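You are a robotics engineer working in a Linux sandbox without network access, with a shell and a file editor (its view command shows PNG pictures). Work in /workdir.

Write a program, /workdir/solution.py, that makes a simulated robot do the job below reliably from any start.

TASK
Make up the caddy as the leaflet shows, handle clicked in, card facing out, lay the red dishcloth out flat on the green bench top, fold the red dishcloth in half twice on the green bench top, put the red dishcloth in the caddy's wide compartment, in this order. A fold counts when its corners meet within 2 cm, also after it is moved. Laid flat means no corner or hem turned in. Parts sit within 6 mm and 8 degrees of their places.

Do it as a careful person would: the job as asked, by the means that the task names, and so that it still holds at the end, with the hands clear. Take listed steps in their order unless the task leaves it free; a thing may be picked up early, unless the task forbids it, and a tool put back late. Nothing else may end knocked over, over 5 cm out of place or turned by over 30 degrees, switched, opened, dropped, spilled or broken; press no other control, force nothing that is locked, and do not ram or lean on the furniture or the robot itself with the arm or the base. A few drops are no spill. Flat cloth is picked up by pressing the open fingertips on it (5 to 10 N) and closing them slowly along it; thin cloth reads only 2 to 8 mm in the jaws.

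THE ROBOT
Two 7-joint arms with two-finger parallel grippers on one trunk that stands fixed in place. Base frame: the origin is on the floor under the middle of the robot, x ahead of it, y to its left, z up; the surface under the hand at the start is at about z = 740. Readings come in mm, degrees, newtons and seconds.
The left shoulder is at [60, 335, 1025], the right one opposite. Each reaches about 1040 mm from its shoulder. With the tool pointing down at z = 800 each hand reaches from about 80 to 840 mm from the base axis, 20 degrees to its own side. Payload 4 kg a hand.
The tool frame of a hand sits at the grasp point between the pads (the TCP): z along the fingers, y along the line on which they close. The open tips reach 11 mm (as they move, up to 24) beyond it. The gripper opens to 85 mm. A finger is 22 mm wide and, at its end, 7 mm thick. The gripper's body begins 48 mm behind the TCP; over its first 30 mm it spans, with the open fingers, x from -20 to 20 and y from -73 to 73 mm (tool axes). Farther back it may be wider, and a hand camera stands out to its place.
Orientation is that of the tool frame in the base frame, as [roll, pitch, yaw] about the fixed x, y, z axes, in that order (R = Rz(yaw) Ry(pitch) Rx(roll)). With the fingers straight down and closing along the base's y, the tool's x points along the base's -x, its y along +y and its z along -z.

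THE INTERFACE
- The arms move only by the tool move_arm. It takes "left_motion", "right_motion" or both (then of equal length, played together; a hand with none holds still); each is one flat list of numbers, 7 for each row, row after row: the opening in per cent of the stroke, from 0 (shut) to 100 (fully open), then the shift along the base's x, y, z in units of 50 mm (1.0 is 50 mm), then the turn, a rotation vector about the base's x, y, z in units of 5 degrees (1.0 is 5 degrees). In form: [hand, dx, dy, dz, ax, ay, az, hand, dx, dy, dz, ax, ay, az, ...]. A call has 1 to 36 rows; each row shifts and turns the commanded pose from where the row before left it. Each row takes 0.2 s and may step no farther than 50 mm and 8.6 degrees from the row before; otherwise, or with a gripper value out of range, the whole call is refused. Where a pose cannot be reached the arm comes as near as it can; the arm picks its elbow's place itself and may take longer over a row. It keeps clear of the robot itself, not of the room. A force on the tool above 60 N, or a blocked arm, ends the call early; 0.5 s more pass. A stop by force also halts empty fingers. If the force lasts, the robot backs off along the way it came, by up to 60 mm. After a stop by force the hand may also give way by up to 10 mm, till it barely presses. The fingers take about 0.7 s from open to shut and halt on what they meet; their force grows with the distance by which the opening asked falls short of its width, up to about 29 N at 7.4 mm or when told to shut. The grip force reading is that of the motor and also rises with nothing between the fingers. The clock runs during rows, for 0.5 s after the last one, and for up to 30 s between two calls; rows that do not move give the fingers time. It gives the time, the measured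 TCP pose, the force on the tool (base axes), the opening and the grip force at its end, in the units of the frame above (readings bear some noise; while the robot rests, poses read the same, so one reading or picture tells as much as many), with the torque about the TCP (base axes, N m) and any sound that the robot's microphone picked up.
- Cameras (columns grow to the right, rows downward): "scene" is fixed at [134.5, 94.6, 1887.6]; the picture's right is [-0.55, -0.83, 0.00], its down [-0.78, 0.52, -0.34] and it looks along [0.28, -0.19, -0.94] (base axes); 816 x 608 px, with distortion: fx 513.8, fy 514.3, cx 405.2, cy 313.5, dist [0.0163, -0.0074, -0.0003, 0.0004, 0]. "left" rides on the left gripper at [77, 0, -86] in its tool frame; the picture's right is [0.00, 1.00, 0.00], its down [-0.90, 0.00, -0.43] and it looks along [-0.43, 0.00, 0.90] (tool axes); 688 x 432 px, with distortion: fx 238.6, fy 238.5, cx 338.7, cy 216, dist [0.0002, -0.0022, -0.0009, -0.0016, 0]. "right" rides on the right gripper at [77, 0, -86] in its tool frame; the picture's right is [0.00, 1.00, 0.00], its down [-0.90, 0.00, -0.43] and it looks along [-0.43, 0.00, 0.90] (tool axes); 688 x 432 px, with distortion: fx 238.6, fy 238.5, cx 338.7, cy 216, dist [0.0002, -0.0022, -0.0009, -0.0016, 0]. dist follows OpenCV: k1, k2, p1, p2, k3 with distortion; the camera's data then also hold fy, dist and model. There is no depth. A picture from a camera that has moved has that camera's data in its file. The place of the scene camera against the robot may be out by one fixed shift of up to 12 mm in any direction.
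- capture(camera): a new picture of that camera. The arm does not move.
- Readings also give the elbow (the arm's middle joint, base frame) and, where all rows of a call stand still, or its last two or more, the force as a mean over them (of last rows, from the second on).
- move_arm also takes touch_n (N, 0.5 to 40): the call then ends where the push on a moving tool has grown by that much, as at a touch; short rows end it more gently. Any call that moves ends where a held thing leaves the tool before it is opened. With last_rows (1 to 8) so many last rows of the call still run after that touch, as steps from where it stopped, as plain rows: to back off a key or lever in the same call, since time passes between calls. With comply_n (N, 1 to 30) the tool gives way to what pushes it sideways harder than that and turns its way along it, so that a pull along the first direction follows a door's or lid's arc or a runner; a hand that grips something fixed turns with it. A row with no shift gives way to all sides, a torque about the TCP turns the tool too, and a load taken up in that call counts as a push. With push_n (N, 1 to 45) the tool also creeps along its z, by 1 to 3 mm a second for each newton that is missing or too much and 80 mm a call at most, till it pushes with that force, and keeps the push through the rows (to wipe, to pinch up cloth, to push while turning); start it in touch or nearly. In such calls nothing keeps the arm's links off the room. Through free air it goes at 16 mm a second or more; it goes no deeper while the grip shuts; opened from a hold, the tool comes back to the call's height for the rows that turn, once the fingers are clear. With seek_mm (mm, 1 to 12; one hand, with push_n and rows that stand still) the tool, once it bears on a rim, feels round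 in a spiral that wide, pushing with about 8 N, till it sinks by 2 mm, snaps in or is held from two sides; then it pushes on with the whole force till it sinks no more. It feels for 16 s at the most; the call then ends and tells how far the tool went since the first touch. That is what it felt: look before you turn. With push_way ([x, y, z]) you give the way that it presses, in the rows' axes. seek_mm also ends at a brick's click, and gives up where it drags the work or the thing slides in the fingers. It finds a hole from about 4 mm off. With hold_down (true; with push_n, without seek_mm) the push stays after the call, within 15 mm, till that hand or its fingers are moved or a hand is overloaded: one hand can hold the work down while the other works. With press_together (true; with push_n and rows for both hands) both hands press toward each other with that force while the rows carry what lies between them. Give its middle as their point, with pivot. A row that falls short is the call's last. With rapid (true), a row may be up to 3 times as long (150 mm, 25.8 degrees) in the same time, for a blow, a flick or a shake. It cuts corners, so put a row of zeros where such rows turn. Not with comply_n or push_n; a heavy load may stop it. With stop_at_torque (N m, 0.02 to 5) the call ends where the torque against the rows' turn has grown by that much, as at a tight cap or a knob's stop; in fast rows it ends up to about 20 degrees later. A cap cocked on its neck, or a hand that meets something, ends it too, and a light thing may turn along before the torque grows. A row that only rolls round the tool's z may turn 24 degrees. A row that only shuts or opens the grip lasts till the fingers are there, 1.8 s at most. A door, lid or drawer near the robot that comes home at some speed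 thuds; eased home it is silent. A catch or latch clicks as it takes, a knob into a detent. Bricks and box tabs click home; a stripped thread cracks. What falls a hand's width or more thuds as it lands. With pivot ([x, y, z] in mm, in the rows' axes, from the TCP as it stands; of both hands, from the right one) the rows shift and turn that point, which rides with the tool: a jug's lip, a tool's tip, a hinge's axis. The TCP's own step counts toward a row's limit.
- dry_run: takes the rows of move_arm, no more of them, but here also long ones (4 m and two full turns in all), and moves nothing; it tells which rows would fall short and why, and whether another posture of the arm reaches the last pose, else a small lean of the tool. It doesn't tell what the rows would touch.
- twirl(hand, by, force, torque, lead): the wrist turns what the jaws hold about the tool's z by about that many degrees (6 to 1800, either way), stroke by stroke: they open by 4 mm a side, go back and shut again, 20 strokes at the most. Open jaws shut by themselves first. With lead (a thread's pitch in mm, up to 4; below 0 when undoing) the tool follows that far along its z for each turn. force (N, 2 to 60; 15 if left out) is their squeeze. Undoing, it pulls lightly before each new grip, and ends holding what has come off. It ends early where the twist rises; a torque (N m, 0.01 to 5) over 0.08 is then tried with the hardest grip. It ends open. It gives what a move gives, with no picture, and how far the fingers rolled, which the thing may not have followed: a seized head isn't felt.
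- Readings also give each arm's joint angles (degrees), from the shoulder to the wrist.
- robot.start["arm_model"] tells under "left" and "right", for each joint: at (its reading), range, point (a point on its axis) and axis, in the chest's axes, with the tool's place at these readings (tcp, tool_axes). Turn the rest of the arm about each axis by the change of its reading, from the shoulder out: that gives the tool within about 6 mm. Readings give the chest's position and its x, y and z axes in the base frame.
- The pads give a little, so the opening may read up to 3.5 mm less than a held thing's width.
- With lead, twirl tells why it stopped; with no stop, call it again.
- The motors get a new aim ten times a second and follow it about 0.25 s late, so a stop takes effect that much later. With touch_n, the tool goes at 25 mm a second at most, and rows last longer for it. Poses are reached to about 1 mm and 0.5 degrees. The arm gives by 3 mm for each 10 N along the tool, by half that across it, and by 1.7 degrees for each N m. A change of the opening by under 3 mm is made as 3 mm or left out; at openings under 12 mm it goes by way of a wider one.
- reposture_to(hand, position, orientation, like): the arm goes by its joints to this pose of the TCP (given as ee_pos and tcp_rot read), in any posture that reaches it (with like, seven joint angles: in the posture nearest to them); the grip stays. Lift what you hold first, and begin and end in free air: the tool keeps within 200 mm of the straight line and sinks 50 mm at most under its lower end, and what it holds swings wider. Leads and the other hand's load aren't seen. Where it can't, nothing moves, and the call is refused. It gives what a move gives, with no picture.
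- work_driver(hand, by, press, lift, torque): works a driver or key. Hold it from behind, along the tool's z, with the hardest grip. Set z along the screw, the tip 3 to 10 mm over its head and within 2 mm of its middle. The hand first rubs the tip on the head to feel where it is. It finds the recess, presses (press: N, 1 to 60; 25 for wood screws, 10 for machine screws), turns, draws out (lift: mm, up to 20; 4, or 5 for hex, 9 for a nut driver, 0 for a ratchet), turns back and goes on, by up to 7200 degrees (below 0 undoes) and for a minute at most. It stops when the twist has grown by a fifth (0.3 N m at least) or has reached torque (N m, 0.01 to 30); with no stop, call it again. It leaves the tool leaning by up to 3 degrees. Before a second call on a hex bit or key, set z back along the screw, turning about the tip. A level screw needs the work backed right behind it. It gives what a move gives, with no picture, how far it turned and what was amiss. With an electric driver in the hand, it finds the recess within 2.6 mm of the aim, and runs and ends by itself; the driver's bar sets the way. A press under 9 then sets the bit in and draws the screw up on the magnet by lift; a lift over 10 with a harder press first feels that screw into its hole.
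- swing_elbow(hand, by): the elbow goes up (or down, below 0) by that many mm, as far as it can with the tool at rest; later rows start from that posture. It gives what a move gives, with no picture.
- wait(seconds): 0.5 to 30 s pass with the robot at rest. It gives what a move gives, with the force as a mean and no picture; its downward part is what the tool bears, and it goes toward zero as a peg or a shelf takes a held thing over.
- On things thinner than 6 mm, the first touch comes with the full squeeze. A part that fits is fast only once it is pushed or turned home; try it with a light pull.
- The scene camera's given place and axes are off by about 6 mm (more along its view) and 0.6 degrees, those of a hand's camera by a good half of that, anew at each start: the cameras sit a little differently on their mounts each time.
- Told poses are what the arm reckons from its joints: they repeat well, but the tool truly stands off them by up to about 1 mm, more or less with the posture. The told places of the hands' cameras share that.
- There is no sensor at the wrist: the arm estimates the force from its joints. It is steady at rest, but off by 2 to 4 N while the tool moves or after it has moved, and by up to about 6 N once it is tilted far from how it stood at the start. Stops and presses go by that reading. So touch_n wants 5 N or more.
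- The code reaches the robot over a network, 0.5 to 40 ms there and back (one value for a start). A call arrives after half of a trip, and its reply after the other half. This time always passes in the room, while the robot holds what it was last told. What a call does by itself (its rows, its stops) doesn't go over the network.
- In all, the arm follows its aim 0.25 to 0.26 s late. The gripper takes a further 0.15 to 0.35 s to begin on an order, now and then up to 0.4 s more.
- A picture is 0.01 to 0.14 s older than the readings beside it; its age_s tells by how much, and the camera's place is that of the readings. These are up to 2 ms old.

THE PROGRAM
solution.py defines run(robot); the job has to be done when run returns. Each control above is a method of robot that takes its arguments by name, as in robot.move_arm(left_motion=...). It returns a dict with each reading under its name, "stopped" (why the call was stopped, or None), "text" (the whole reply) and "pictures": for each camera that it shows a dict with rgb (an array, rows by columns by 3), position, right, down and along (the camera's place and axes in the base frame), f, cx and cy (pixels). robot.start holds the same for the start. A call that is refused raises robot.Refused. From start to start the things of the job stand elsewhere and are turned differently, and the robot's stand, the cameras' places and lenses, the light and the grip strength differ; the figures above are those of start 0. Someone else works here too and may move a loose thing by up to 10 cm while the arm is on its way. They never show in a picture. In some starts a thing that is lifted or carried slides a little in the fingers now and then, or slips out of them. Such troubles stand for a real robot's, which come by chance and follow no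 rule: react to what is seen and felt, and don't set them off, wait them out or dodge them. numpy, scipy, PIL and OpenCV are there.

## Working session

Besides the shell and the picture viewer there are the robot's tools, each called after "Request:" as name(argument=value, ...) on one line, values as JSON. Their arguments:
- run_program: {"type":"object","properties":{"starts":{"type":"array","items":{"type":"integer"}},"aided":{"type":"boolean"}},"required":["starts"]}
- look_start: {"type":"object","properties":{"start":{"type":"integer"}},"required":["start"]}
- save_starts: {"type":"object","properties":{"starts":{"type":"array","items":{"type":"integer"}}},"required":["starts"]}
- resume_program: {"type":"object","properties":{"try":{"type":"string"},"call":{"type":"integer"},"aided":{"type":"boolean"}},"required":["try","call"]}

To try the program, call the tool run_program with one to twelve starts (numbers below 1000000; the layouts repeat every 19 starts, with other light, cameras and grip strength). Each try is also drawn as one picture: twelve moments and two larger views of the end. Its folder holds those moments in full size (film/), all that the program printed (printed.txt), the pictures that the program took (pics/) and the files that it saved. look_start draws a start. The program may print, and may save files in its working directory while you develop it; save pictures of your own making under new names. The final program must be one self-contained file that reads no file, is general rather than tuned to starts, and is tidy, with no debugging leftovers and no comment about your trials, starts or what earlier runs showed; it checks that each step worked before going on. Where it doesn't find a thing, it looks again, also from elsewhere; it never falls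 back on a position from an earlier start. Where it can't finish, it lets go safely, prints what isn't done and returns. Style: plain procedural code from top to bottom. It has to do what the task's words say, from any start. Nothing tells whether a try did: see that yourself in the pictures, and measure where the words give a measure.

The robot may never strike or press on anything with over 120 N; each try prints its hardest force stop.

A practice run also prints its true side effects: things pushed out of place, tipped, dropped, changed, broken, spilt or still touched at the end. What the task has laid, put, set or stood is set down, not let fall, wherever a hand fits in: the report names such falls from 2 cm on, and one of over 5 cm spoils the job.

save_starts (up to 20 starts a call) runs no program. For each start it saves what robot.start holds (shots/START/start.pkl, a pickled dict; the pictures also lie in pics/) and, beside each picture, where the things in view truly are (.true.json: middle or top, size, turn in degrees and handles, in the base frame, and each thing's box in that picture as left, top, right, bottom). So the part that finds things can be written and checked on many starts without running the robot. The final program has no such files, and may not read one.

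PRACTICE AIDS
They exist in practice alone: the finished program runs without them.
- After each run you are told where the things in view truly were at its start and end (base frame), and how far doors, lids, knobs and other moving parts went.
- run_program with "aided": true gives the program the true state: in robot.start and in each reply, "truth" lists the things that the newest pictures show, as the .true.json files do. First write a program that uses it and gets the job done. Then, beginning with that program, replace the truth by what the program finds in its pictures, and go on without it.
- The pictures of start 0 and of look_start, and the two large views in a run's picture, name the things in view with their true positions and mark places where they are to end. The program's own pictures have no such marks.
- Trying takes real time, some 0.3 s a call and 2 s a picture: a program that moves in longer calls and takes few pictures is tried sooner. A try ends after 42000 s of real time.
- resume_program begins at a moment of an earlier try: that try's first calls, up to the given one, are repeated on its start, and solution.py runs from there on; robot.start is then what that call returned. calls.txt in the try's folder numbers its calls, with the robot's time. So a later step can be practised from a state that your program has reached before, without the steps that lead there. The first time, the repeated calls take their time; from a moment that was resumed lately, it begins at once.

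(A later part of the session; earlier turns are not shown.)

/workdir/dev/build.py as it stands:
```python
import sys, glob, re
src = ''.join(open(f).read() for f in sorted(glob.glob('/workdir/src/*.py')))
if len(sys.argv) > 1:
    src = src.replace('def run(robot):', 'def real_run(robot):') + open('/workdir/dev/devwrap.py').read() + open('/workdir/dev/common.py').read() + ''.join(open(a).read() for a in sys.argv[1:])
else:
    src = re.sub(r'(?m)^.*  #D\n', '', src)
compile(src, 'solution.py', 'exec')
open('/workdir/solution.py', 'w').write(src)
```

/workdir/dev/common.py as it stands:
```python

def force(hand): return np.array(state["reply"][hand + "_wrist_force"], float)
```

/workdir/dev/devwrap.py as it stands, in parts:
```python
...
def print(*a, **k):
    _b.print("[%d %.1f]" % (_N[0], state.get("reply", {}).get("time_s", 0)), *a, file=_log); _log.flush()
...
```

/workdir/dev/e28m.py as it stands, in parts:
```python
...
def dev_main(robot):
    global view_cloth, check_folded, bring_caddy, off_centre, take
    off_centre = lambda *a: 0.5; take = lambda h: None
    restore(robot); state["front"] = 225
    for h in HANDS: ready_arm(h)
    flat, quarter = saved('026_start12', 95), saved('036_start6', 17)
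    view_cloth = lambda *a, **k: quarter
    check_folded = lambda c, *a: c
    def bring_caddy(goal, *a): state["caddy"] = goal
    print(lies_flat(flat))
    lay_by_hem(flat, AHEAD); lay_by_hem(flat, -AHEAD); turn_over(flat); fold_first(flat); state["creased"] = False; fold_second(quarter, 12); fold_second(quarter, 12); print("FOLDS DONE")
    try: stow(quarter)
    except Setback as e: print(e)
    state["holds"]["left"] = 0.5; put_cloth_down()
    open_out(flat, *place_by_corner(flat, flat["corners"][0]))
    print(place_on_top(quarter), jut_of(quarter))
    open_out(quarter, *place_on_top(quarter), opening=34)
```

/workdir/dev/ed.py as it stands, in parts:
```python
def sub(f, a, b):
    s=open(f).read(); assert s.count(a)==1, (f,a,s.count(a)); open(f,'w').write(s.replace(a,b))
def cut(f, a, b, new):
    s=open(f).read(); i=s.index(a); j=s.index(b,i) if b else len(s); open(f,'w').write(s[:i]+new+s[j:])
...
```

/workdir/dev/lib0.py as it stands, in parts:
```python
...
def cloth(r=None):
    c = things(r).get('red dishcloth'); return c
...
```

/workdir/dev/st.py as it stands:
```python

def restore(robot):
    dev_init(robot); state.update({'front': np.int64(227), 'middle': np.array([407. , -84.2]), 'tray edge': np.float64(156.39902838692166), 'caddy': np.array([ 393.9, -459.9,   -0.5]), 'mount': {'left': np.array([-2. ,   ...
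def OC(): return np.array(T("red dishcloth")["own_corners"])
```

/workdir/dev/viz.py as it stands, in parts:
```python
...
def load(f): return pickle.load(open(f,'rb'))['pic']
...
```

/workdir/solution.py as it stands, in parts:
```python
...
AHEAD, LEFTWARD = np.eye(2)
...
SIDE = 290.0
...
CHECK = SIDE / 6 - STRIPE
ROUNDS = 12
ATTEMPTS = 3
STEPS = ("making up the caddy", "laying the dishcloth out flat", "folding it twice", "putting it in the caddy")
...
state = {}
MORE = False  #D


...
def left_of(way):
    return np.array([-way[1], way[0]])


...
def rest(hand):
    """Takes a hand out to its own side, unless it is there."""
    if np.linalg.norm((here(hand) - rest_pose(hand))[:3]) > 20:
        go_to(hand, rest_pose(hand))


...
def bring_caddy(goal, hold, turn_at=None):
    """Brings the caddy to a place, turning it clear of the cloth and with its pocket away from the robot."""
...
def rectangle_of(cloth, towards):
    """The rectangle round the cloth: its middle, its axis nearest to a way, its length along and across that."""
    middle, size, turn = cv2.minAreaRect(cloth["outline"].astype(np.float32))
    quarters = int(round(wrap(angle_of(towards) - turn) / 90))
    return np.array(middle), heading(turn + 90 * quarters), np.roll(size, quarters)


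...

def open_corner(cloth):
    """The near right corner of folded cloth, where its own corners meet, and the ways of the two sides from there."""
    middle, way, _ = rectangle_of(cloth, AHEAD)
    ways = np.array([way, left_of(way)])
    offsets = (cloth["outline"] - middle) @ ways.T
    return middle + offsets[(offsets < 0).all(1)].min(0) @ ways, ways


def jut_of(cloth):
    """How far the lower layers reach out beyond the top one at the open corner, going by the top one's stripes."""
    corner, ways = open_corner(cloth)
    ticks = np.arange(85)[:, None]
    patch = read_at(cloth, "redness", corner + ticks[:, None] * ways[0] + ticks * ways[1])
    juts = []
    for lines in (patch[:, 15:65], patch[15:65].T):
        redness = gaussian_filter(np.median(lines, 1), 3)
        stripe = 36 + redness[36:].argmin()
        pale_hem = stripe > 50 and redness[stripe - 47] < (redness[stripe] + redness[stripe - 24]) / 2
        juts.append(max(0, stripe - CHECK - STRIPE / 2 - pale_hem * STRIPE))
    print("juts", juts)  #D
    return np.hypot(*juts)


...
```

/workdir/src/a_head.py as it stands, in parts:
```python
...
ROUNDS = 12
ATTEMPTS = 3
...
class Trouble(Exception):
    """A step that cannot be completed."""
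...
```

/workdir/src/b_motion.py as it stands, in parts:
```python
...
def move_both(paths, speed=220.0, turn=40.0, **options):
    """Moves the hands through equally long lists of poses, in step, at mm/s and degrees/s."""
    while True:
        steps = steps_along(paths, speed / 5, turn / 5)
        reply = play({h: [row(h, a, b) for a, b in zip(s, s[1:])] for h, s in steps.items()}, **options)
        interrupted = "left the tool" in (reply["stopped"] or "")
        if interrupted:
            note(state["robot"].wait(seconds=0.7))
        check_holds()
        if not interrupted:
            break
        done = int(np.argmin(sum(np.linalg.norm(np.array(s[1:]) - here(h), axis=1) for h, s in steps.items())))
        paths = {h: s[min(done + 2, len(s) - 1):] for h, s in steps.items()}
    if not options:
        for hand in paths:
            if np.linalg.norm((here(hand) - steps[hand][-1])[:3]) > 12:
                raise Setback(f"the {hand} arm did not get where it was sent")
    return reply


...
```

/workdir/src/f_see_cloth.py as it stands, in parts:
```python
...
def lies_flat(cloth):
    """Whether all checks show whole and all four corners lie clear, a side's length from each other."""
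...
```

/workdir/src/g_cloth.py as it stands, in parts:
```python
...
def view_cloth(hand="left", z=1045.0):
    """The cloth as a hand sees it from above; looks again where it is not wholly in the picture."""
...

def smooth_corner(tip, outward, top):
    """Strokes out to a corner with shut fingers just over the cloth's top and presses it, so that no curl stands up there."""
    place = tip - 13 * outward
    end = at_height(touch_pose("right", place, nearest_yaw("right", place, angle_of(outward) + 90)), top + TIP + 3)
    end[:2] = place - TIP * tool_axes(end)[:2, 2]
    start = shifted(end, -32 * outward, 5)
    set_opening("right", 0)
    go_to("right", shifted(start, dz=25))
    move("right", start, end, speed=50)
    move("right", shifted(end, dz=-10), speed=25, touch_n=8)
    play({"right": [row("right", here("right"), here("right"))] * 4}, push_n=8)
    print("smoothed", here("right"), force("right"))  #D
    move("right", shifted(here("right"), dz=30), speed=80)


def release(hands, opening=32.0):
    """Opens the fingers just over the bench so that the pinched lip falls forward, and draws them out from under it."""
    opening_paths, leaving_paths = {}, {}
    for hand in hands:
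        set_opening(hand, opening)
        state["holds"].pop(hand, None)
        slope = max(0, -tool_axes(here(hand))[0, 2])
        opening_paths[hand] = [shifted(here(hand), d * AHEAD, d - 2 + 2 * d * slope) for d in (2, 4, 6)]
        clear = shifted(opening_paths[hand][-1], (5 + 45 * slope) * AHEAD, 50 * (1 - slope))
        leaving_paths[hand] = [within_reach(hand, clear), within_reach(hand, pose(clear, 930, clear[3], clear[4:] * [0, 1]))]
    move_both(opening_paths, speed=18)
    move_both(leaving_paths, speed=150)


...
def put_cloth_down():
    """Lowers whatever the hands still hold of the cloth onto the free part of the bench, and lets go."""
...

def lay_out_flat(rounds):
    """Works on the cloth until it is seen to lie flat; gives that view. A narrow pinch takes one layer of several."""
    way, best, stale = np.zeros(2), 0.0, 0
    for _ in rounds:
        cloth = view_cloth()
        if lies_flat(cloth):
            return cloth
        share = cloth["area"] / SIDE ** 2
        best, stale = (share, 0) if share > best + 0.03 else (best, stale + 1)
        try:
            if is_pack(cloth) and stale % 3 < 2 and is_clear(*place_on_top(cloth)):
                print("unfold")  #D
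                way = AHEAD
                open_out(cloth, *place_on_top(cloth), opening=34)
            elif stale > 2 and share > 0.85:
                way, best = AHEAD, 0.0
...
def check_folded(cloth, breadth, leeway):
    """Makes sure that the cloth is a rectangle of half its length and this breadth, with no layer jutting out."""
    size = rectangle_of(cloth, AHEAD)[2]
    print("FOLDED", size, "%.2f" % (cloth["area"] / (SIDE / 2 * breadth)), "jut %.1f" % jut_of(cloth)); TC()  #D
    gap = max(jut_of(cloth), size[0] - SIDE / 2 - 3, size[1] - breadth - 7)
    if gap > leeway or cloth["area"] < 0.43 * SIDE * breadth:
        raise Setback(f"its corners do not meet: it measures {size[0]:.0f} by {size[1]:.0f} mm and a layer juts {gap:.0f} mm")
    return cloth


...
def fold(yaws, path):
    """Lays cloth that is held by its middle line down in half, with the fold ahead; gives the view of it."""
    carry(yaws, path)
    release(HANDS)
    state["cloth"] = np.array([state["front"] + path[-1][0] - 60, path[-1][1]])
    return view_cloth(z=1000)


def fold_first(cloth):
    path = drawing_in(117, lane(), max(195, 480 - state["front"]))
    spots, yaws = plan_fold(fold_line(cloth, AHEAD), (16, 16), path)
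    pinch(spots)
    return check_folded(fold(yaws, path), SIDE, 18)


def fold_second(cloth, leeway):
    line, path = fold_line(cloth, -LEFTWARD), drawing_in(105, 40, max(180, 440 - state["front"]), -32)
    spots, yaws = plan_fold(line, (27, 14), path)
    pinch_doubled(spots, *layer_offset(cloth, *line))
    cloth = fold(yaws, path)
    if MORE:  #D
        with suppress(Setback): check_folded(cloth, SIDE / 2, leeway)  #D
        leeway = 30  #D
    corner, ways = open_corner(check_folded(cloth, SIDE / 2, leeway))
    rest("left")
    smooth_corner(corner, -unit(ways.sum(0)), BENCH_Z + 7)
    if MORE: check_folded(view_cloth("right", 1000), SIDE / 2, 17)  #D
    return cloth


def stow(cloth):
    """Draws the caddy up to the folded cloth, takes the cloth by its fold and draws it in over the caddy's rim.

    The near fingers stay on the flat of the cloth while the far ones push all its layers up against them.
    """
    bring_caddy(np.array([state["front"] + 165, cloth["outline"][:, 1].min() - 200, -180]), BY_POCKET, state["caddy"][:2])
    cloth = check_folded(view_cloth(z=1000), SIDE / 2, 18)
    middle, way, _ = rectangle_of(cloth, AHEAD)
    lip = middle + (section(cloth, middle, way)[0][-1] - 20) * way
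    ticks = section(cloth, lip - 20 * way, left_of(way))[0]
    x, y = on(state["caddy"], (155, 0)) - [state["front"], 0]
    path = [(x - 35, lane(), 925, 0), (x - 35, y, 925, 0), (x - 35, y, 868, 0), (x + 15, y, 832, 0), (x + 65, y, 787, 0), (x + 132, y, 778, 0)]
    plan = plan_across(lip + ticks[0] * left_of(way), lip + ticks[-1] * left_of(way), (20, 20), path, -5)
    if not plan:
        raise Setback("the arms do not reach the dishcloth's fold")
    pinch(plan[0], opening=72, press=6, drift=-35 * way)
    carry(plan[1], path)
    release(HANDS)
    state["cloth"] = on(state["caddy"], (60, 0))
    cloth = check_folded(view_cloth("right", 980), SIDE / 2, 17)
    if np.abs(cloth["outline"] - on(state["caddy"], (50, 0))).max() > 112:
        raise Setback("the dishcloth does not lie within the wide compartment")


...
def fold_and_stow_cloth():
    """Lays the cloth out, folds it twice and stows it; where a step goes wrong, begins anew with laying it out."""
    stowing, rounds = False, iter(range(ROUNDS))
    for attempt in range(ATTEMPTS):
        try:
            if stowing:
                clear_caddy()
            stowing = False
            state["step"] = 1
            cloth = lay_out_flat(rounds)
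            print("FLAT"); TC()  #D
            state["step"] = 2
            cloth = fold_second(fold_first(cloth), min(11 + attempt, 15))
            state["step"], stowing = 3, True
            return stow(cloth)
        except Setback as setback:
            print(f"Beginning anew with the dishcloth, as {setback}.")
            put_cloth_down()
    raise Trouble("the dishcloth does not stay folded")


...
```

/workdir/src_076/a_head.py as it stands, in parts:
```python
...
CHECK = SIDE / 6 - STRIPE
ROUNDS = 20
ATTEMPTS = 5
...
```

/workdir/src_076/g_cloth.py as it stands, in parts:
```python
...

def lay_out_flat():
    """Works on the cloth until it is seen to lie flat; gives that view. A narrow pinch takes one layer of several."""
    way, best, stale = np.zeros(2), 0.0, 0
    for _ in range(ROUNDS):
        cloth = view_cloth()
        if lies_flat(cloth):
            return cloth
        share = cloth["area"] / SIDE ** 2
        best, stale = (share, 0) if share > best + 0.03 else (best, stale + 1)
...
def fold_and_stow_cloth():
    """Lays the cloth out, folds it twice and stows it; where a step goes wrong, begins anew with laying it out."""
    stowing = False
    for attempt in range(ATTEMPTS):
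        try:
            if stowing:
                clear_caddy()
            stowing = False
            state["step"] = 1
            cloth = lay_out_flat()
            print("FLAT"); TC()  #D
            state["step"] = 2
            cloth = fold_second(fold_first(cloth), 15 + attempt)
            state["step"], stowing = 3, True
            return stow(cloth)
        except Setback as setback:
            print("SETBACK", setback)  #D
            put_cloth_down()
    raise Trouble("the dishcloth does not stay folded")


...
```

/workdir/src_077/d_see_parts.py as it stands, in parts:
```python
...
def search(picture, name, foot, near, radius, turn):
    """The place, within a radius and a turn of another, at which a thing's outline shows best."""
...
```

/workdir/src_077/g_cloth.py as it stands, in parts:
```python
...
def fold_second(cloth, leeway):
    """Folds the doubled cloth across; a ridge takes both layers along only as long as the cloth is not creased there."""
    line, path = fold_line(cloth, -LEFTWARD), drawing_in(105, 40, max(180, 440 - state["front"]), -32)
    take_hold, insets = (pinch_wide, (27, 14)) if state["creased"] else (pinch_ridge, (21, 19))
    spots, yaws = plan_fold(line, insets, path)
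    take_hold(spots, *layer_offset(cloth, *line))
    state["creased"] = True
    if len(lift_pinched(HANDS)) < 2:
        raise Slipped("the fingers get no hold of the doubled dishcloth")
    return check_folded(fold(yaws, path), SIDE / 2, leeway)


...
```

```bash
cd /workdir; cat > /tmp/e.py <<'EOF'
import sys; sys.path.insert(0,'/workdir/dev')
from ed import *
cut(G,'def smooth_corner(','def release(','')
cut(G,'    cloth = fold(yaws, path)\n    if MORE','\n\ndef stow(','    return check_folded(fold(yaws, path), SIDE / 2, leeway)\n')
sub(G,'''    bring_caddy(np.array([state["front"] + 165''','''    rest("left")\n    bring_caddy(np.array([state["front"] + 165''')
sub(A,'MORE = False  #D\n','')
cut(F,'def open_corner(','    ticks = np.arange(85)','''def jut_of(cloth):
    """How far the lower layers reach out beyond the top one at the near right corner, going by the top one's stripes."""
    middle, way, _ = rectangle_of(cloth, AHEAD)
    ways = np.array([way, left_of(way)])
    offsets = (cloth["outline"] - middle) @ ways.T
    corner = middle + offsets[(offsets < 0).all(1)].min(0) @ ways
''')
sub(G,'min(11 + attempt, 15)','min(10 + attempt, 15)')
sub(A,'ROUNDS = 12\nATTEMPTS = 3','ROUNDS = 22\nATTEMPTS = 5')
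EOF
python /tmp/e.py && python dev/build.py && cp solution.py final_079a.py; diff <(cat src_077/g_cloth.py) <(cat src/g_cloth.py) | tail -40; cat dev/f16.py; ls dev | tr '\n' ' '
```

```text
<     slide_fingers(HANDS, SHUT)
< 
< 
< def pinch_wide(spots, way, offset):
<     """Rolls both layers of doubled cloth up between wide open fingers; the near, right hand favours the lower layer."""
<     come_over(spots, 70)
<     press_on(centre_over(spots, way, [0], {"left": 0, "right": np.clip(0.75 * offset, -3.5, 3.5)}), 4)
---
>     press_on(spots, 4)
146a124,125
>     if len(lift_pinched(HANDS)) < 2:
>         raise Slipped("the fingers get no hold of the doubled dishcloth")
451d429
<     """Folds the doubled cloth across; a ridge takes both layers along only as long as the cloth is not creased there."""
453,458c431,432
<     take_hold, insets = (pinch_wide, (27, 14)) if state["creased"] else (pinch_ridge, (21, 19))
<     spots, yaws = plan_fold(line, insets, path)
<     take_hold(spots, *layer_offset(cloth, *line))
<     state["creased"] = True
<     if len(lift_pinched(HANDS)) < 2:
<         raise Slipped("the fingers get no hold of the doubled dishcloth")
---
>     spots, yaws = plan_fold(line, (27, 14), path)
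>     pinch_doubled(spots, *layer_offset(cloth, *line))
469c443
<     cloth = check_folded(view_cloth(z=1000), SIDE / 2, 22)
---
>     cloth = check_folded(view_cloth(z=1000), SIDE / 2, 18)
482c456
<     cloth = check_folded(view_cloth("right", 980), SIDE / 2, 18)
---
>     cloth = check_folded(view_cloth("right", 980), SIDE / 2, 17)
512c486
<             cloth = fold_second(fold_first(cloth), min(15 + attempt, 18))
---
>             cloth = fold_second(fold_first(cloth), min(10 + attempt, 15))
535c509
<     state.update(robot=robot, step=0, creased=False, holds={}, mount={hand: np.zeros(6) for hand in HANDS},
---
>     state.update(robot=robot, step=0, holds={}, mount={hand: np.zeros(6) for hand in HANDS},
import glob,re,numpy as np
rows=[]
for f in sorted(glob.glob('/workdir/runs/0[4-7]*/log.txt')):
    L=open(f).read().splitlines(); run=f.split('/')[-2]
    for i,l in enumerate(L):
        m=re.search(r'\[(\d+) .*FOLDED \[\s*([\d.]+)\s+([\d.]+)\s*\] ([\d.]+)(?: jut ([\d.]+))?',l)
        if m and float(m[3])<220 and 'cloth' in L[i+1]:
            oc=np.array([[float(v) for v in t.split(',')] for t in L[i+1].split('cloth ')[1].split(' d ')[0].split()])
            d=np.linalg.norm(oc[:,None]-oc,axis=2).max(); d2=np.linalg.norm((oc[:,None]-oc)[...,:2],axis=2).max()
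            rows.append((run.replace('_start','_'),int(m[1]),float(m[2]),float(m[3]),float(m[5] or -1),d,d2,oc[:,2].min(),oc))
import pickle; pickle.dump(rows,open('/tmp/f16.pkl','wb'))
seen=set()
for incaddy in (0,1):
    print('in caddy' if incaddy else 'on bench')
    R=[r for r in rows if (r[7]>=4)==incaddy and r[4]>=0]
    out=[]
    for r in sorted(R,key=lambda r:max(r[4],r[2]-148,r[3]-152)):
        key=(r[0],tuple(np.round(r[8].ravel()/3)))
        if key in seen: continue
        seen.add(key)
        out.append('%s@%d %.0fx%.0f j%.0f g%.0f -> %.0f'%(r[0],r[1],r[2],r[3],r[4],max(r[4],r[2]-148,r[3]-152),r[5]))
    for i in range(0,len(out),4): print(' | '.join(out[i:i+4]))
b.py build.py c_fit.npy calls.py cl.py common.py cv.py cz.py devwrap.py e1.py e10.py e11.py e12.py e13.py e14.py e15.py e16.py e17.py e17m.py e18.py e18m.py e19.py e2.py e20.py e21.py e22.py e23.py e24.py e25.py e26.py e27.py e28.py e28m.py e29.py e3.py e30.py e31.py e32.py e32m.py e33.py e33m.py e34.py e35.py e36.py e37.py e38.py e39.py e4.py e40.py e41.py e42.py e43.py e5.py e6.py e7.py e8.py e9.py ed.py f1.py f10.py f11.py f12.py f13.py f14.py f15.py f16.py f2.py f3.py f4.py f5.py f6.py f7.py f8.py f9.py g1.py g2.py g3.py g4.py last.py lib0.py lim.py lim2.py lr.sh m1.py m2.py m3.py m4.py mkasm.py mkstate.py mock.py mounts.pkl old_see.py pm.py pp.py raw.py rp.py rv.py sa.py sm.py st.py t_fit.npy tc.py v1.py v10.py v11.py v2.py v3.py v4.py v5.py v6.py v7.py v8.py v9.py var.py viz.py zs.py 
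```

```bash
cd /workdir; python dev/f16.py >/dev/null; cat > /tmp/t.py <<'EOF'
import pickle,numpy as np
rows=pickle.load(open('/tmp/f16.pkl','rb'))
np.set_printoptions(precision=0,suppress=True,linewidth=200)
for i,r in enumerate(rows):
    if r[7]>=4 and i and rows[i-1][0]==r[0] and rows[i-1][7]<4:
        p=rows[i-1]; a=p[8]; b=r[8]
        o=np.argsort(a[:,2])
        a=a[o];b=b[o]
        f=lambda c:' '.join('%3d'%v for v in c)
        print('%-8s bench x[%s] y[%s] z[%s] %2.0f | caddy x[%s] y[%s] z[%s] %2.0f  size %.0f %.0f jut %.0f'%(r[0],f(a[:,0]-a[0,0]),f(a[:,1]-a[0,1]),f(a[:,2]),p[5],f(b[:,0]-b[0,0]),f(b[:,1]-b[0,1]),f(b[:,2]),r[5],r[2],r[3],r[4]))
EOF
python /tmp/t.py
```

```text
042_31   bench x[  0  -5 -12  -7] y[  0  -2   0   1] z[  1   2   3   6] 12 | caddy x[  0   1   1  11] y[  0  -4  -9 -10] z[  5   6   7   9] 15  size 146 155 jut -1
042_33   bench x[  0 -14  -1  -3] y[  0   4  -8  -9] z[  1   1   3  11] 20 | caddy x[  0 -16  -2  -4] y[  0   1   2   4] z[  5   5  12  17] 17  size 156 155 jut -1
042_34   bench x[  0 -15  -1  -2] y[  0   3  -3  -5] z[  1   1   4   6] 16 | caddy x[  0 -17  -1  -3] y[  0  -1   3   3] z[  5   5  10  12] 17  size 156 154 jut -1
042_35   bench x[  0   0  -4  -5] y[  0  -4  -1  -7] z[  3   5   5   7]  9 | caddy x[  0   1   1   0] y[  0  -6   0  -5] z[  7   9  10  12]  7  size 148 159 jut -1
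042_37   bench x[  0  -1  -8   0] y[  0   8  -1   3] z[  1   2   4   6] 12 | caddy x[  0   1  -1  12] y[  0   5   4   7] z[  5   7   9  11] 15  size 149 157 jut -1
042_38   bench x[  0  -4  -9  -4] y[  0  -8   2  -5] z[  1   2   4   8] 11 | caddy x[  0   1   5   6] y[  0  -9  -4 -10] z[  5   6   8  11] 13  size 158 159 jut -1
042_39   bench x[  0 -27  -8 -10] y[  0  20   7  11] z[  1   1   2   3] 34 | caddy x[  0   8  28  32] y[  0 -11 -21 -22] z[  9   8   5   6] 39  size 159 158 jut -1
042_40   bench x[  0  -4 -13   1] y[  0   1   2  -1] z[  1   3   7  10] 15 | caddy x[  0  -1  -4  11] y[  0   0  -3  -7] z[  5   9  12  15] 16  size 149 162 jut -1
042_41   bench x[  0 -13 -16 -16] y[  0   1  11   8] z[  1   1   3  10] 20 | caddy x[  0 -10  -9   1] y[  0  -1   5  -5] z[  5   5   7  19] 19  size 150 157 jut -1
042_42   bench x[  0  -1  -5  -4] y[  0   5   4   7] z[  1   2   4   6]  9 | caddy x[  0   3   2   2] y[  0   1  -3  -1] z[  5   7   8  10]  5  size 148 157 jut -1
043_49   bench x[  0 -17 -16 -11] y[  0   5   3   0] z[  1   1   5  13] 18 | caddy x[  0  -2  14  34] y[  0  -4 -19 -28] z[  9  11  11  13] 44  size 157 169 jut 30
043_53   bench x[  0  -9  -9  -7] y[  0   0   4   5] z[  1   2   4   7] 10 | caddy x[  0   8  16  25] y[  0  -8   0  -3] z[  5   7   9  10] 26  size 160 159 jut 26
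044_55   bench x[  0   0   0   2] y[  0  -2  -2  -4] z[  1   4   8  14] 14 | caddy x[  0  -1   0   7] y[  0  -1  -2  -6] z[  5   9  14  13] 12  size 151 158 jut 11
044_56   bench x[  0 -13 -11 -12] y[  0   1   8   5] z[  2   5  17  20] 22 | caddy x[  0  17  15  12] y[  0 -15  -3  -3] z[ 12  10  21  23] 23  size 150 161 jut 12
044_58   bench x[  0  -6  -2  -2] y[  0   0  -2   0] z[  1   5   5   9]  8 | caddy x[  0  11  11  19] y[  0 -19 -18 -22] z[  7   9   7  14] 30  size 154 161 jut 13
044_59   bench x[  0 -10  -1  -5] y[  0   5   3   7] z[  1   2   2  10] 12 | caddy x[  0  -6  -1   4] y[  0  -2   1  -2] z[  5   8   6  13] 11  size 152 156 jut 11
044_61   bench x[  0  -2  -5  -3] y[  0   2   0   5] z[  1   2   3   5]  7 | caddy x[  0   0   2   4] y[  0   0  -5  -2] z[  5   7   7   9]  6  size 148 157 jut 8
044_63   bench x[  0  -6  -5   0] y[  0   3  16   6] z[  1   4   7  10] 18 | caddy x[  0  -7  -7   6] y[  0  15  23  21] z[ 14  10  12  14] 24  size 156 173 jut 27
044_63   bench x[  0 -25  -1 -10] y[  0  32  -3  -5] z[  1   1   3   7] 42 | caddy x[  0 -28   2  -2] y[  0  50  -4   4] z[  5   5  10  13] 62  size 152 172 jut 14
044_64   bench x[  0  -5  -5  -3] y[  0  -1   3  -1] z[  1   6  11  17] 16 | caddy x[  0   2  11  12] y[  0  -6  -4  -8] z[  5  11  18  25] 25  size 148 157 jut 8
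044_66   bench x[  0  -4  -6  -3] y[  0   4   0   6] z[  1   2   4   6]  8 | caddy x[  0  -1   0   3] y[  0   1  -3   1] z[  5   6   8  10]  6  size 144 158 jut 7
051_58   bench x[  0  -8  -7  -4] y[  0   5   4   0] z[  1   2   9  10] 11 | caddy x[  0  -2  -1  -1] y[  0  -2  -4  -4] z[  5   7  12  14] 10  size 149 159 jut 4
056_70   bench x[  0 -10  -7  -6] y[  0   5   0  -6] z[  1   3   5   6] 12 | caddy x[  0   1   0  -2] y[  0   1   0  -1] z[  5   7   9  11]  6  size 150 156 jut 5
056_72   bench x[  0  -4  -9  -7] y[  0  -1  -3  -5] z[  1   2   4   5] 10 | caddy x[  0  -2  -4  11] y[  0  -3  -1  -8] z[  5   6   8  10] 17  size 153 155 jut 12
056_73   bench x[  0  10  -2   3] y[  0  -8  -5  -8] z[  1   2   4  15] 16 | caddy x[  0 -11  -1  16] y[  0   5  -5  -9] z[  6   5   9  16] 32  size 147 164 jut 21
056_74   bench x[  0  -2  -6  -4] y[  0  -1  -4  -8] z[  1   2   4   5] 10 | caddy x[  0   1   0  12] y[  0  -1  -2 -12] z[  5   6   8   9] 17  size 152 162 jut 13
056_78   bench x[  0   9   0   8] y[  0  -2  -3  -5] z[  1   1   3   4] 10 | caddy x[  0   1   0  15] y[  0   0  -4  -7] z[  7   5   8  10] 17  size 151 162 jut 15
065_58   bench x[  0  -7   9   8] y[  0   3 -16 -15] z[  1   2   6   8] 25 | caddy x[  0  -1  18  21] y[  0   0 -20 -22] z[  5   7   9  10] 31  size 150 170 jut 15
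067_58   bench x[  0 -13  -9 -10] y[  0   5  15  24] z[  1   1  10  10] 28 | caddy x[  0  15  31  15] y[  0 -16 -12  -1] z[  5   5  11  14] 34  size 157 160 jut 4
069_58   bench x[  0 -21  -7  -8] y[  0   9  15  14] z[  1   1   8  11] 23 | caddy x[  0 -19 -11 -12] y[  0   1  21  21] z[  5   5  12  15] 26  size 168 168 jut 27
075_79   bench x[  0  -1  -9   4] y[  0   4  -2   8] z[  1   2   3  22] 25 | caddy x[  0   1  -2  12] y[  0   2  -7   5] z[  5   7   8  26] 26  size 148 160 jut 10
075_84   bench x[  0 -14   0 -10] y[  0   8   3  11] z[  1   1   3   4] 16 | caddy x[  0 -17   1  -4] y[  0   6  -3   6] z[  5   5   7  10] 20  size 149 161 jut 16
075_88   bench x[  0  -5 -16  -3] y[  0   5   3   0] z[  1   2   3   6] 16 | caddy x[  0  -1  -8   6] y[  0   5   2   2] z[  5   7   8  10] 14  size 151 154 jut 16
075_89   bench x[  0  -2  -5   0] y[  0   6  -4  -5] z[  1   2   2   5] 12 | caddy x[  0   1   1  11] y[  0   1  -6  -8] z[  5   7   9  10] 14  size 153 159 jut 14
078_103  bench x[  0  -4  -7  -6] y[  0   2  -5   0] z[  1   2   3   5]  9 | caddy x[  0  -1   1   7] y[  0   2  -6   0] z[  5   6   6   9]  9  size 147 159 jut 6
078_104  bench x[  0  -5 -23 -15] y[  0   9   8  13] z[  1   3   6  14] 25 | caddy x[  0   1 -15  -8] y[  0   2   3  11] z[  5   7   9  20] 20  size 155 156 jut 9
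078_105  bench x[  0 -24  -3  -9] y[  0  15   4   9] z[  1   1   3   4] 28 | caddy x[  0 -17   3  -3] y[  0  17   2  16] z[  5   8   7   9] 25  size 147 166 jut 22
078_107  bench x[  0  -6  -6   0] y[  0   4   1   1] z[  1   1   3   5]  8 | caddy x[  0   2   1  12] y[  0   1   3   5] z[  5   7   8  10] 14  size 150 158 jut 15
078_111  bench x[  0 -10 -11 -11] y[  0   1   3  -1] z[  1   3   7  10] 14 | caddy x[  0  34  35  33] y[  0 -18 -18 -21] z[  5   6  11  15] 40  size 162 160 jut 28
078_113  bench x[  0  -3  -4   4] y[  0   4  -5  -5] z[  1   2   3   5] 12 | caddy x[  0   1   0  10] y[  0   1  -4  -3] z[  5   7   8  10] 12  size 151 158 jut 14
078_114  bench x[  0  -1 -15  -9] y[  0   3   9  12] z[  1   2   6   7] 18 | caddy x[  0   1  -5   7] y[  0   2   4   4] z[  5   7  13  11] 12  size 148 155 jut 14
078_93   bench x[  0  -4  -7   7] y[  0  -5  -4  -8] z[  1   5   7  22] 24 | caddy x[  0   0  -6  15] y[  0  -3  -2   3] z[  5  11  12  28] 28  size 156 156 jut 17
```

```bash
cd /workdir; cat > dev/f17.py <<'EOF'
import glob,re,numpy as np
rows=[]
for f in sorted(glob.glob('/workdir/runs/0[4-7]*/log.txt')):
    L=open(f).read().splitlines(); run=f.split('/')[-2].replace('_start','_'); last=None
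    for i,l in enumerate(L):
        m=re.search(r'\[(\d+) .*FOLDED \[\s*([\d.]+)\s+([\d.]+)\s*\] ([\d.]+)(?: jut ([\d.]+))?',l)
        if m and 'cloth' in L[i+1]:
            oc=np.array([[float(v) for v in t.split(',')] for t in L[i+1].split('cloth ')[1].split(' d ')[0].split()])
            D=np.linalg.norm(oc[:,None]-oc,axis=2)
            if float(m[3])>220:
                last=(run,float(m[2]),float(m[3]),float(m[5] or -1),np.sort(D[np.triu_indices(4,1)])[:2],oc[:,2].max())
            elif last:
                rows.append(last+(D.max(),)); last=None
out=[]
for r in sorted(rows,key=lambda r:max(r[3],r[1]-148,r[2]-297)):
    if r[0][:3] in('043',): continue
    out.append('%s %.0fx%.0f j%.0f g%.0f t%.0f/%.0f z%.0f -> %.0f'%(r[0],r[1],r[2],r[3],max(r[3],r[1]-148,r[2]-297),*r[4],r[5],r[6]))
for i in range(0,len(out),3): print(' | '.join(out[i:i+3]))
EOF
python dev/f17.py
```

```text
042_35 151x301 j-1 g4 t7/11 z3 -> 9 | 056_71 153x301 j2 g5 t4/14 z3 -> 12 | 075_89 153x302 j5 g5 t3/4 z3 -> 12
078_113 153x302 j3 g5 t4/4 z3 -> 12 | 075_79 154x302 j5 g6 t5/22 z16 -> 25 | 044_63 153x300 j6 g6 t5/62 z5 -> 42
056_73 154x302 j6 g6 t7/9 z15 -> 142 | 056_77 153x301 j6 g6 t5/9 z4 -> 32 | 056_75 153x303 j4 g6 t4/10 z3 -> 38
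042_37 152x303 j-1 g6 t4/8 z3 -> 12 | 056_67 154x300 j5 g6 t3/5 z3 -> 46 | 056_76 154x303 j5 g6 t6/7 z3 -> 44
078_103 154x302 j6 g6 t4/5 z3 -> 7 | 042_42 154x303 j-1 g6 t3/5 z3 -> 9 | 044_61 154x303 j6 g6 t4/5 z3 -> 7
078_104 153x303 j4 g6 t3/14 z13 -> 25 | 042_39 153x303 j-1 g6 t3/3 z3 -> 34 | 056_73 154x300 j7 g7 t4/15 z18 -> 33
044_66 155x302 j6 g7 t4/5 z3 -> 21 | 075_82 155x303 j5 g7 t2/4 z3 -> 10 | 042_40 153x304 j-1 g7 t6/8 z7 -> 15
042_41 153x304 j-1 g7 t4/7 z11 -> 20 | 056_69 154x304 j4 g7 t4/6 z3 -> 80 | 056_72 153x304 j7 g7 t2/2 z5 -> 10
075_80 153x304 j4 g7 t4/4 z3 -> 44 | 075_83 153x304 j5 g7 t4/5 z3 -> 44 | 075_84 154x304 j5 g7 t4/5 z3 -> 16
044_58 155x302 j5 g7 t7/9 z8 -> 8 | 042_31 154x304 j-1 g7 t3/4 z8 -> 12 | 042_38 155x304 j-1 g7 t3/14 z8 -> 11
044_58 154x304 j4 g7 t4/8 z9 -> 79 | 044_64 154x304 j7 g7 t7/22 z18 -> 16 | 078_105 154x304 j4 g7 t5/5 z3 -> 27
056_77 153x304 j7 g7 t6/14 z15 -> 43 | 044_58 154x302 j7 g7 t6/7 z7 -> 21 | 056_74 153x304 j7 g7 t2/3 z3 -> 10
056_75 153x303 j7 g7 t4/6 z3 -> 107 | 044_63 154x304 j6 g7 t5/7 z4 -> 18 | 056_76 155x304 j7 g7 t3/5 z3 -> 47
044_59 154x302 j7 g7 t1/8 z8 -> 12 | 044_63 154x304 j7 g7 t2/3 z4 -> 104 | 044_66 155x302 j7 g7 t3/4 z3 -> 8
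056_73 153x301 j7 g7 t2/10 z11 -> 16 | 042_33 155x305 j-1 g8 t3/5 z8 -> 25 | 042_34 155x305 j-1 g8 t5/10 z10 -> 16
075_90 153x303 j8 g8 t5/9 z4 -> 97 | 044_64 156x304 j6 g8 t6/10 z4 -> 46 | 044_64 154x305 j7 g8 t7/8 z5 -> 33
042_33 154x305 j-1 g8 t6/9 z8 -> 20 | 044_55 154x305 j7 g8 t6/10 z11 -> 14 | 044_62 155x305 j8 g8 t5/8 z10 -> 25
056_69 153x305 j6 g8 t5/7 z7 -> 53 | 056_77 153x305 j8 g8 t11/16 z16 -> 53 | 078_111 154x305 j8 g8 t6/17 z16 -> 16
078_114 155x305 j5 g8 t6/7 z5 -> 18 | 056_78 155x305 j8 g8 t4/12 z12 -> 10 | 075_85 155x305 j5 g8 t6/25 z17 -> 46
078_107 153x305 j4 g8 t4/5 z3 -> 8 | 044_56 153x305 j7 g8 t5/6 z9 -> 27 | 044_63 154x305 j6 g8 t3/4 z3 -> 29
056_67 153x305 j4 g8 t7/9 z3 -> 35 | 075_88 153x305 j4 g8 t4/5 z3 -> 16 | 056_67 152x305 j7 g8 t6/6 z4 -> 19
056_69 154x306 j5 g9 t4/14 z12 -> 44 | 078_108 152x306 j6 g9 t3/5 z4 -> 26 | 056_76 154x306 j4 g9 t5/11 z6 -> 38
042_36 154x306 j-1 g10 t6/7 z4 -> 21 | 044_56 154x306 j6 g10 t3/6 z14 -> 22 | 044_66 155x305 j10 g10 t5/6 z5 -> 39
044_63 152x309 j4 g12 t19/24 z20 -> 28 | 078_110 156x309 j6 g12 t9/11 z7 -> 87 | 078_93 154x305 j12 g12 t12/21 z18 -> 26
056_70 154x309 j15 g15 t9/11 z3 -> 12 | 044_58 152x302 j16 g16 t7/24 z6 -> 121
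```

```bash
cd /workdir; cat > /tmp/e.py <<'EOF'
import sys; sys.path.insert(0,'/workdir/dev')
from ed import *
sub(G,'def lay_out_flat(rounds):','def lay_out_flat():')
sub(G,'''    for _ in rounds:
        cloth = view_cloth()
        if lies_flat(cloth):
            return cloth
''','''    while True:
        cloth = view_cloth()
        if lies_flat(cloth):
            return cloth
        if state["rounds"] == ROUNDS:
            raise Trouble("the dishcloth does not come to lie flat")
        state["rounds"] += 1
''')
sub(G,'''            put_cloth_down()
    raise Trouble("the dishcloth does not come to lie flat")
''','''            put_cloth_down()
''')
sub(G,'''begins anew with laying it out."""
    stowing, rounds = False, iter(range(ROUNDS))
''','''begins anew with laying it out.

    A fold has to look the neater, the more attempts and rounds of laying out are left for doing it again.
    """
    stowing = False
''')
sub(G,'cloth = lay_out_flat(rounds)','cloth = lay_out_flat()')
sub(G,'''            cloth = fold_second(fold_first(cloth), min(10 + attempt, 15))
''','''            spent = max(attempt / (ATTEMPTS - 1), state["rounds"] / ROUNDS)
            cloth = fold_second(fold_first(cloth), 10 + 5 * spent ** 2)
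''')
sub(G,'gap = max(jut_of(cloth), size[0]','gap = max(jut_of(cloth) - 2, size[0]')
sub(G,'fold(yaws, path), SIDE, 18)','fold(yaws, path), SIDE, 17)')
sub(G,'view_cloth(z=1000), SIDE / 2, 18)','view_cloth(z=1000), SIDE / 2, 17)')
sub(G,'view_cloth("right", 980), SIDE / 2, 17)','view_cloth("right", 980), SIDE / 2, 15)')
sub(G,'step=0, holds={}','step=0, rounds=0, holds={}')
sub(A,'ROUNDS = 22','ROUNDS = 20')
EOF
python /tmp/e.py; grep -n "lay_out_flat\|rounds" dev/e17.py dev/e17m.py dev/e28m.py dev/st.py dev/common.py dev/devwrap.py; cat dev/e28m.py dev/e17m.py
python dev/build.py dev/st.py dev/e17.py dev/e17m.py; python dev/mock.py 10 400 | grep -ci traceback; python dev/build.py dev/st.py dev/e28m.py; python dev/mock.py 10 400 | grep -E "FOLDS|Error"; python dev/build.py
```

```text
import sys; sys.path.insert(0, '/workdir')
import dev.viz as V
def saved(run, n):
    r = next(r for r in V.shots('/workdir/runs/' + run) if r['n'] == n)
    return see_cloth(V.pic(r), np.array(V.tr(r, 'red dishcloth')['centre'][:2]))
def dev_main(robot):
    global view_cloth, check_folded, bring_caddy, off_centre, take
    off_centre = lambda *a: 0.5; take = lambda h: None
    restore(robot); state["front"] = 225
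    for h in HANDS: ready_arm(h)
    flat, quarter = saved('026_start12', 95), saved('036_start6', 17)
    view_cloth = lambda *a, **k: quarter
    check_folded = lambda c, *a: c
    def bring_caddy(goal, *a): state["caddy"] = goal
    print(lies_flat(flat))
    lay_by_hem(flat, AHEAD); lay_by_hem(flat, -AHEAD); turn_over(flat); fold_first(flat); state["creased"] = False; fold_second(quarter, 12); fold_second(quarter, 12); print("FOLDS DONE")
    try: stow(quarter)
    except Setback as e: print(e)
    state["holds"]["left"] = 0.5; put_cloth_down()
    open_out(flat, *place_by_corner(flat, flat["corners"][0]))
    print(place_on_top(quarter), jut_of(quarter))
    open_out(quarter, *place_on_top(quarter), opening=34)
def spot(picture, name, foot, near, radius, turn):
    if foot == CADDY_Z or (name == "caddy" and state.get("moved")): return near.copy()
    if name == "caddy" and state["reply"]["time_s"] > 30 and "caddy" in state: return near.copy()
    return tplace(name) if name not in HOLES else np.append(tplace(name)[:2], near[2])
def fit(pictures, name, foot, place, calibrate=False): return place, 1, np.zeros(6)
def bench_corner(p): b = T("green bench top")["top"]; return np.array([b[0] - 395, b[1] - 600])
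def heap_edge(p): state["cloth"] = np.array([450., 0]); return np.array(T("red dishcloth")["corners"])[:, 1].min()
_w = width
def width(h):
    import sys; f = sys._getframe(1).f_locals
    return f["wide"] if "wide" in f else 50
def click_in(): return True
def caddy_unmoved(): return True
0
[84 152.2] FOLDS DONE
TypeError: 'NoneType' object is not subscriptable
TypeError: 'NoneType' object is not subscriptable
```

```bash
cd /workdir; cat src/b_motion.py src/c_camera.py
```

```text
# ---------------------------------------------------------------- geometry

def unit(v):
    v = np.asarray(v, float)
    return v / max(np.linalg.norm(v), 1e-9)


def heading(angle):
    return np.array([np.cos(np.radians(angle)), np.sin(np.radians(angle))])


def left_of(way):
    return np.array([-way[1], way[0]])


def angle_of(v):
    return float(np.degrees(np.arctan2(v[1], v[0])))


def wrap(angle, period=360.0):
    return (angle + period / 2) % period - period / 2


def turn_matrix(vector):
    return Rotation.from_rotvec(vector, degrees=True).as_matrix()


def pose(xy, z, yaw, lean=(0.0, 0.0)):
    """A tool pose: place, yaw, and the lean of the fingers towards x and y in degrees."""
    return np.array([xy[0], xy[1], z, yaw, lean[0], lean[1]], float)


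def tool_axes(p):
    return turn_matrix([p[5], -p[4], 0]) @ turn_matrix([0, 0, p[3]]) @ np.diag([-1.0, 1.0, -1.0])


def shifted(p, dxy=(0.0, 0.0), dz=0.0):
    return p + np.array([dxy[0], dxy[1], dz, 0, 0, 0])


def at_height(p, z):
    return shifted(p, dz=z - p[2])


# ---------------------------------------------------------------- arms

def other(hand):
    return "right" if hand == "left" else "left"


def note(reply):
    """Keeps a reply's readings and follows each tool's yaw without wrapping it."""
    state["reply"] = reply
    state["clicked"] = state.get("clicked") or "snap" in reply["text"] or "click" in reply["text"]
    for hand in HANDS:
        axes = Rotation.from_euler("xyz", reply[hand + "_tcp_rot"], degrees=True).as_matrix()
        lean = unit(axes[:2, 2]) * np.degrees(np.arccos(np.clip(-axes[2, 2], -1, 1)))
        upright = turn_matrix([-lean[1], lean[0], 0]) @ axes
        place = np.array(reply[hand + "_ee_pos"], float)
        expected = easy_yaw(hand, place) - SIDE_OF[hand] * reply[hand + "_joint angles"][6]
        yaw = expected + wrap(angle_of(-upright[:2, 0]) - expected)
        state[hand] = pose(place, place[2], yaw, lean)
    return reply


def here(hand):
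    return state[hand].copy()


def width(hand):
    return state["reply"][hand + "_width"]


def row(hand, start, end, opening=None):
    turn = Rotation.from_matrix(tool_axes(end) @ tool_axes(start).T).as_rotvec(degrees=True)
    opening = state["opening"][hand] if opening is None else opening
    return [min(100.0, opening / 0.85), *((end - start)[:3] / 50), *(turn / 5)]


def play(rows, **options):
    """Plays rows for one or both hands, up to the first stop."""
    count = len(next(iter(rows.values())))
    calls = -(-count // 36)
    for part in np.array_split(np.arange(count), calls):
        motion = {hand + "_motion": [float(v) for i in part for v in rows[hand][i]] for hand in rows}
        reply = note(state["robot"].move_arm(**motion, **options))
        if reply["stopped"]:
            break
    return reply


def steps_along(paths, stride, turn):
    """The hands' poses, in step, through equally long lists of poses, at most so many mm and degrees apart."""
    steps = {hand: [here(hand)] for hand in paths}
    for leg in zip(*paths.values()):
        ways = [end - steps[hand][-1] for hand, end in zip(paths, leg)]
        count = max(max(np.linalg.norm(w[:3]) / stride, np.linalg.norm(w[3:]) / turn) for w in ways)
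        for hand, end in zip(paths, leg):
            steps[hand] += list(np.linspace(steps[hand][-1], end, max(1, int(np.ceil(count))) + 1)[1:])
    return steps


def can_follow(paths):
    """Whether the arms could go through these poses, by a dry run."""
    steps = steps_along(paths, 400, 60)
    motion = {h + "_motion": [float(v) for a, b in zip(s, s[1:]) for v in row(h, a, b)] for h, s in steps.items()}
    text = state["robot"].dry_run(**motion)["text"]
    if "every row is in reach" not in text: print("dry", text[:300])  #D
    return "every row is in reach" in text


def move_both(paths, speed=220.0, turn=40.0, **options):
    """Moves the hands through equally long lists of poses, in step, at mm/s and degrees/s."""
    while True:
        steps = steps_along(paths, speed / 5, turn / 5)
        reply = play({h: [row(h, a, b) for a, b in zip(s, s[1:])] for h, s in steps.items()}, **options)
        interrupted = "left the tool" in (reply["stopped"] or "")
        if interrupted:
            note(state["robot"].wait(seconds=0.7))
        check_holds()
        if not interrupted:
            break
        done = int(np.argmin(sum(np.linalg.norm(np.array(s[1:]) - here(h), axis=1) for h, s in steps.items())))
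        paths = {h: s[min(done + 2, len(s) - 1):] for h, s in steps.items()}
    if not options:
        for hand in paths:
            if np.linalg.norm((here(hand) - steps[hand][-1])[:3]) > 12:
                raise Setback(f"the {hand} arm did not get where it was sent")
    return reply


def check_holds():
    """Raises Slipped if a hand that should hold something has shut on nothing."""
    for hand, least in list(state["holds"].items()):
        if width(hand) < least:
            del state["holds"][hand]
            raise Slipped(f"the {hand} hand lost its hold")


def move(hand, *poses, **options):
    return move_both({hand: poses}, **options)


def set_opening(hand, opening):
    """The opening that the hand's next rows ask for."""
    state["opening"][hand] = opening


def grip(hands, opening):
    """Brings the fingers of one or more hands to an opening."""
    hands = [hands] if isinstance(hands, str) else hands
    for hand in hands:
        set_opening(hand, opening)
        state["holds"].pop(hand, None)
    play({hand: [row(hand, here(hand), here(hand))] for hand in hands})


def easy_yaw(hand, xy):
    """The yaw at which the last joint is in the middle of its range."""
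    return angle_of(np.asarray(xy[:2]) - SHOULDER[hand][:2]) + 180


def twist_of(hand, p):
    """By how much a pose turns the last joint beyond its comfortable range."""
    return max(0, abs(p[3] - easy_yaw(hand, p)) - 158)


def nearest_yaw(hand, xy, yaw, period=180.0, near=None):
    """Of the yaws that differ by the period, the comfortable one nearest to the present one."""
    near = here(hand)[3] if near is None else near
    return min((yaw + period * k for k in range(-8, 9)), key=lambda y: abs(y - near) + 100 * twist_of(hand, pose(xy, 0, y)))


def wrist_of(hand, p):
    """The way from shoulder to wrist; the arm is straight when it is 735 mm long."""
    return p[:3] - 310 * tool_axes(p)[:, 2] - SHOULDER[hand]


def stretch_of(hand, p):
    return np.linalg.norm(wrist_of(hand, p))


def cramped(hand, p):
    """Whether a pose folds the elbow shut, stands the upper arm upright or brings the tool in line with the forearm."""
    wrist, tool = wrist_of(hand, p), tool_axes(p)[:, 2]
    length = np.clip(np.linalg.norm(wrist), 200, 730)
    rise = np.arctan2(wrist[2], np.linalg.norm(wrist[:2]))
    upper_arm = np.degrees(rise + np.arccos((length ** 2 + 78645) / (842 * length)))
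    forearm = np.degrees(rise - np.arccos((length ** 2 - 78645) / (628 * length)))
    return length < 255 or upper_arm > 85 or forearm - angle_of([tool[:2] @ unit(wrist[:2]), tool[2]]) < 11


def within_reach(hand, p):
    """The pose, leaned so that the arm is neither stretched straight nor cramped."""
    away = unit(p[:2] - SHOULDER[hand][:2])
    p = p.copy()
    for _ in range(45):
        if stretch_of(hand, p) > 690:
            p[4:] += away
        elif cramped(hand, p):
            p[4] -= 1
        else:
            break
    return p


def travel(hand, *poses, speed=240.0):
    """Moves a hand through free air, leaning it on the way wherever the arm needs that."""
    path = [here(hand), *poses]
    steps = []
    for start, end in zip(path, path[1:]):
        count = int(max(np.linalg.norm((end - start)[:3]) / (speed / 5 - 4), np.linalg.norm((end - start)[3:]) / 8)) + 1
        steps += [within_reach(hand, p) for p in np.linspace(start, end, count + 1)[1:]]
    move(hand, *steps, speed=speed, turn=42)


def go_to(hand, p, z=930.0):
    """Goes up to a height at least, across, and down to a pose."""
    z = max(z, p[2], here(hand)[2])
    travel(hand, at_height(here(hand), z), at_height(p, z), p)


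def rest_pose(hand):
    place = SHOULDER[hand][:2] + [360, 200 * SIDE_OF[hand]]
    return pose(place, 1000, easy_yaw(hand, place))


def rest(hand):
    """Takes a hand out to its own side, unless it is there."""
    if np.linalg.norm((here(hand) - rest_pose(hand))[:3]) > 20:
        go_to(hand, rest_pose(hand))


def withdraw(hand):
    """Takes an empty hand up and aside from wherever it has stopped, and on to an easy posture."""
    aside = shifted(here(hand), 90 * SIDE_OF[hand] * LEFTWARD)
    with suppress(Setback):
        travel(hand, shifted(here(hand), dz=60), at_height(aside, max(aside[2], 950)))
    with suppress(state["robot"].Refused):
        ready_arm(hand)


def ready_arm(hand):
    """Brings an arm to an easy posture, with the elbow up and the last joint centred."""
    p = pose(SHOULDER[hand][:2] + [450, 0], 1020, 180)
    turn = Rotation.from_matrix(tool_axes(p)).as_euler("xyz", degrees=True)
    note(state["robot"].reposture_to(hand=hand, position=p[:3].tolist(), orientation=turn.tolist(), like=EASY_JOINTS))


# ---------------------------------------------------------------- cameras

def take(camera):
    """A new picture, with the camera's place and axes corrected for how it sits on its mount."""
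    picture = dict(state["robot"].capture(camera=camera)["pictures"][camera])
    picture["position"] = np.asarray(picture["position"], float)
    picture["axes"] = np.stack([picture[k] for k in ("right", "down", "along")], 1)
    picture["free rows"] = FINGER_ROW - 35 * (camera in state["holds"])
    picture["calibrated"] = state["mount"][camera].any()
    return remounted(picture, state["mount"][camera])


def remounted(picture, mount):
    """The picture with its camera shifted and turned in its own axes."""
    axes = picture["axes"]
    return {**picture, "position": picture["position"] + axes @ mount[:3], "axes": axes @ turn_matrix(mount[3:])}


def project(picture, points):
    """Pixels of points in the base frame; what lies behind the camera falls far outside."""
    local = (np.asarray(points, float) - picture["position"]) @ picture["axes"]
    depth = np.maximum(local[..., 2], 1e-3)
    x, y = np.clip(local[..., 0] / depth, -3, 3), np.clip(local[..., 1] / depth, -3, 3)
    k1, k2, p1, p2, k3 = picture["dist"]
    r2 = np.minimum(x * x + y * y, 4.0)
    gain = 1 + r2 * (k1 + r2 * (k2 + r2 * k3))
    u = picture["cx"] + picture["f"] * (x * gain + 2 * p1 * x * y + p2 * (r2 + 2 * x * x))
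    v = picture["cy"] + picture["fy"] * (y * gain + p1 * (r2 + 2 * y * y) + 2 * p2 * x * y)
    return np.stack([u, v], -1)


def plan_view(picture, image, middle, half, z, step=1.0, unseen=0.0):
    """An image laid onto a level plane; rows run along y and columns along x."""
    ticks = np.arange(-half, half + step / 2, step)
    x, y = np.meshgrid(middle[0] + ticks, middle[1] + ticks)
    uv = project(picture, np.stack([x, y, np.full_like(x, z)], -1)).astype(np.float32)
    return cv2.remap(image, uv[..., 0], uv[..., 1], cv2.INTER_LINEAR, borderValue=unseen)


def view_pose(hand, target, z, yaw):
    """The pose at a height from which a point shows amid the part of the picture that the fingers leave free."""
    p = pose(target, z, nearest_yaw(hand, target, yaw, 360))
    for _ in range(6):
        p = within_reach(hand, pose(p, z, p[3]))
        camera, sight = p[:3] + tool_axes(p) @ CAMERA_IN_TOOL, tool_axes(p) @ SIGHT_IN_TOOL
        p[:2] += (target - camera - sight * (target[2] - camera[2]) / sight[2])[:2]
    return p


def look(hand, target, z, yaw):
    go_to(hand, view_pose(hand, np.asarray(target, float), z, yaw))
    return take(hand)
```

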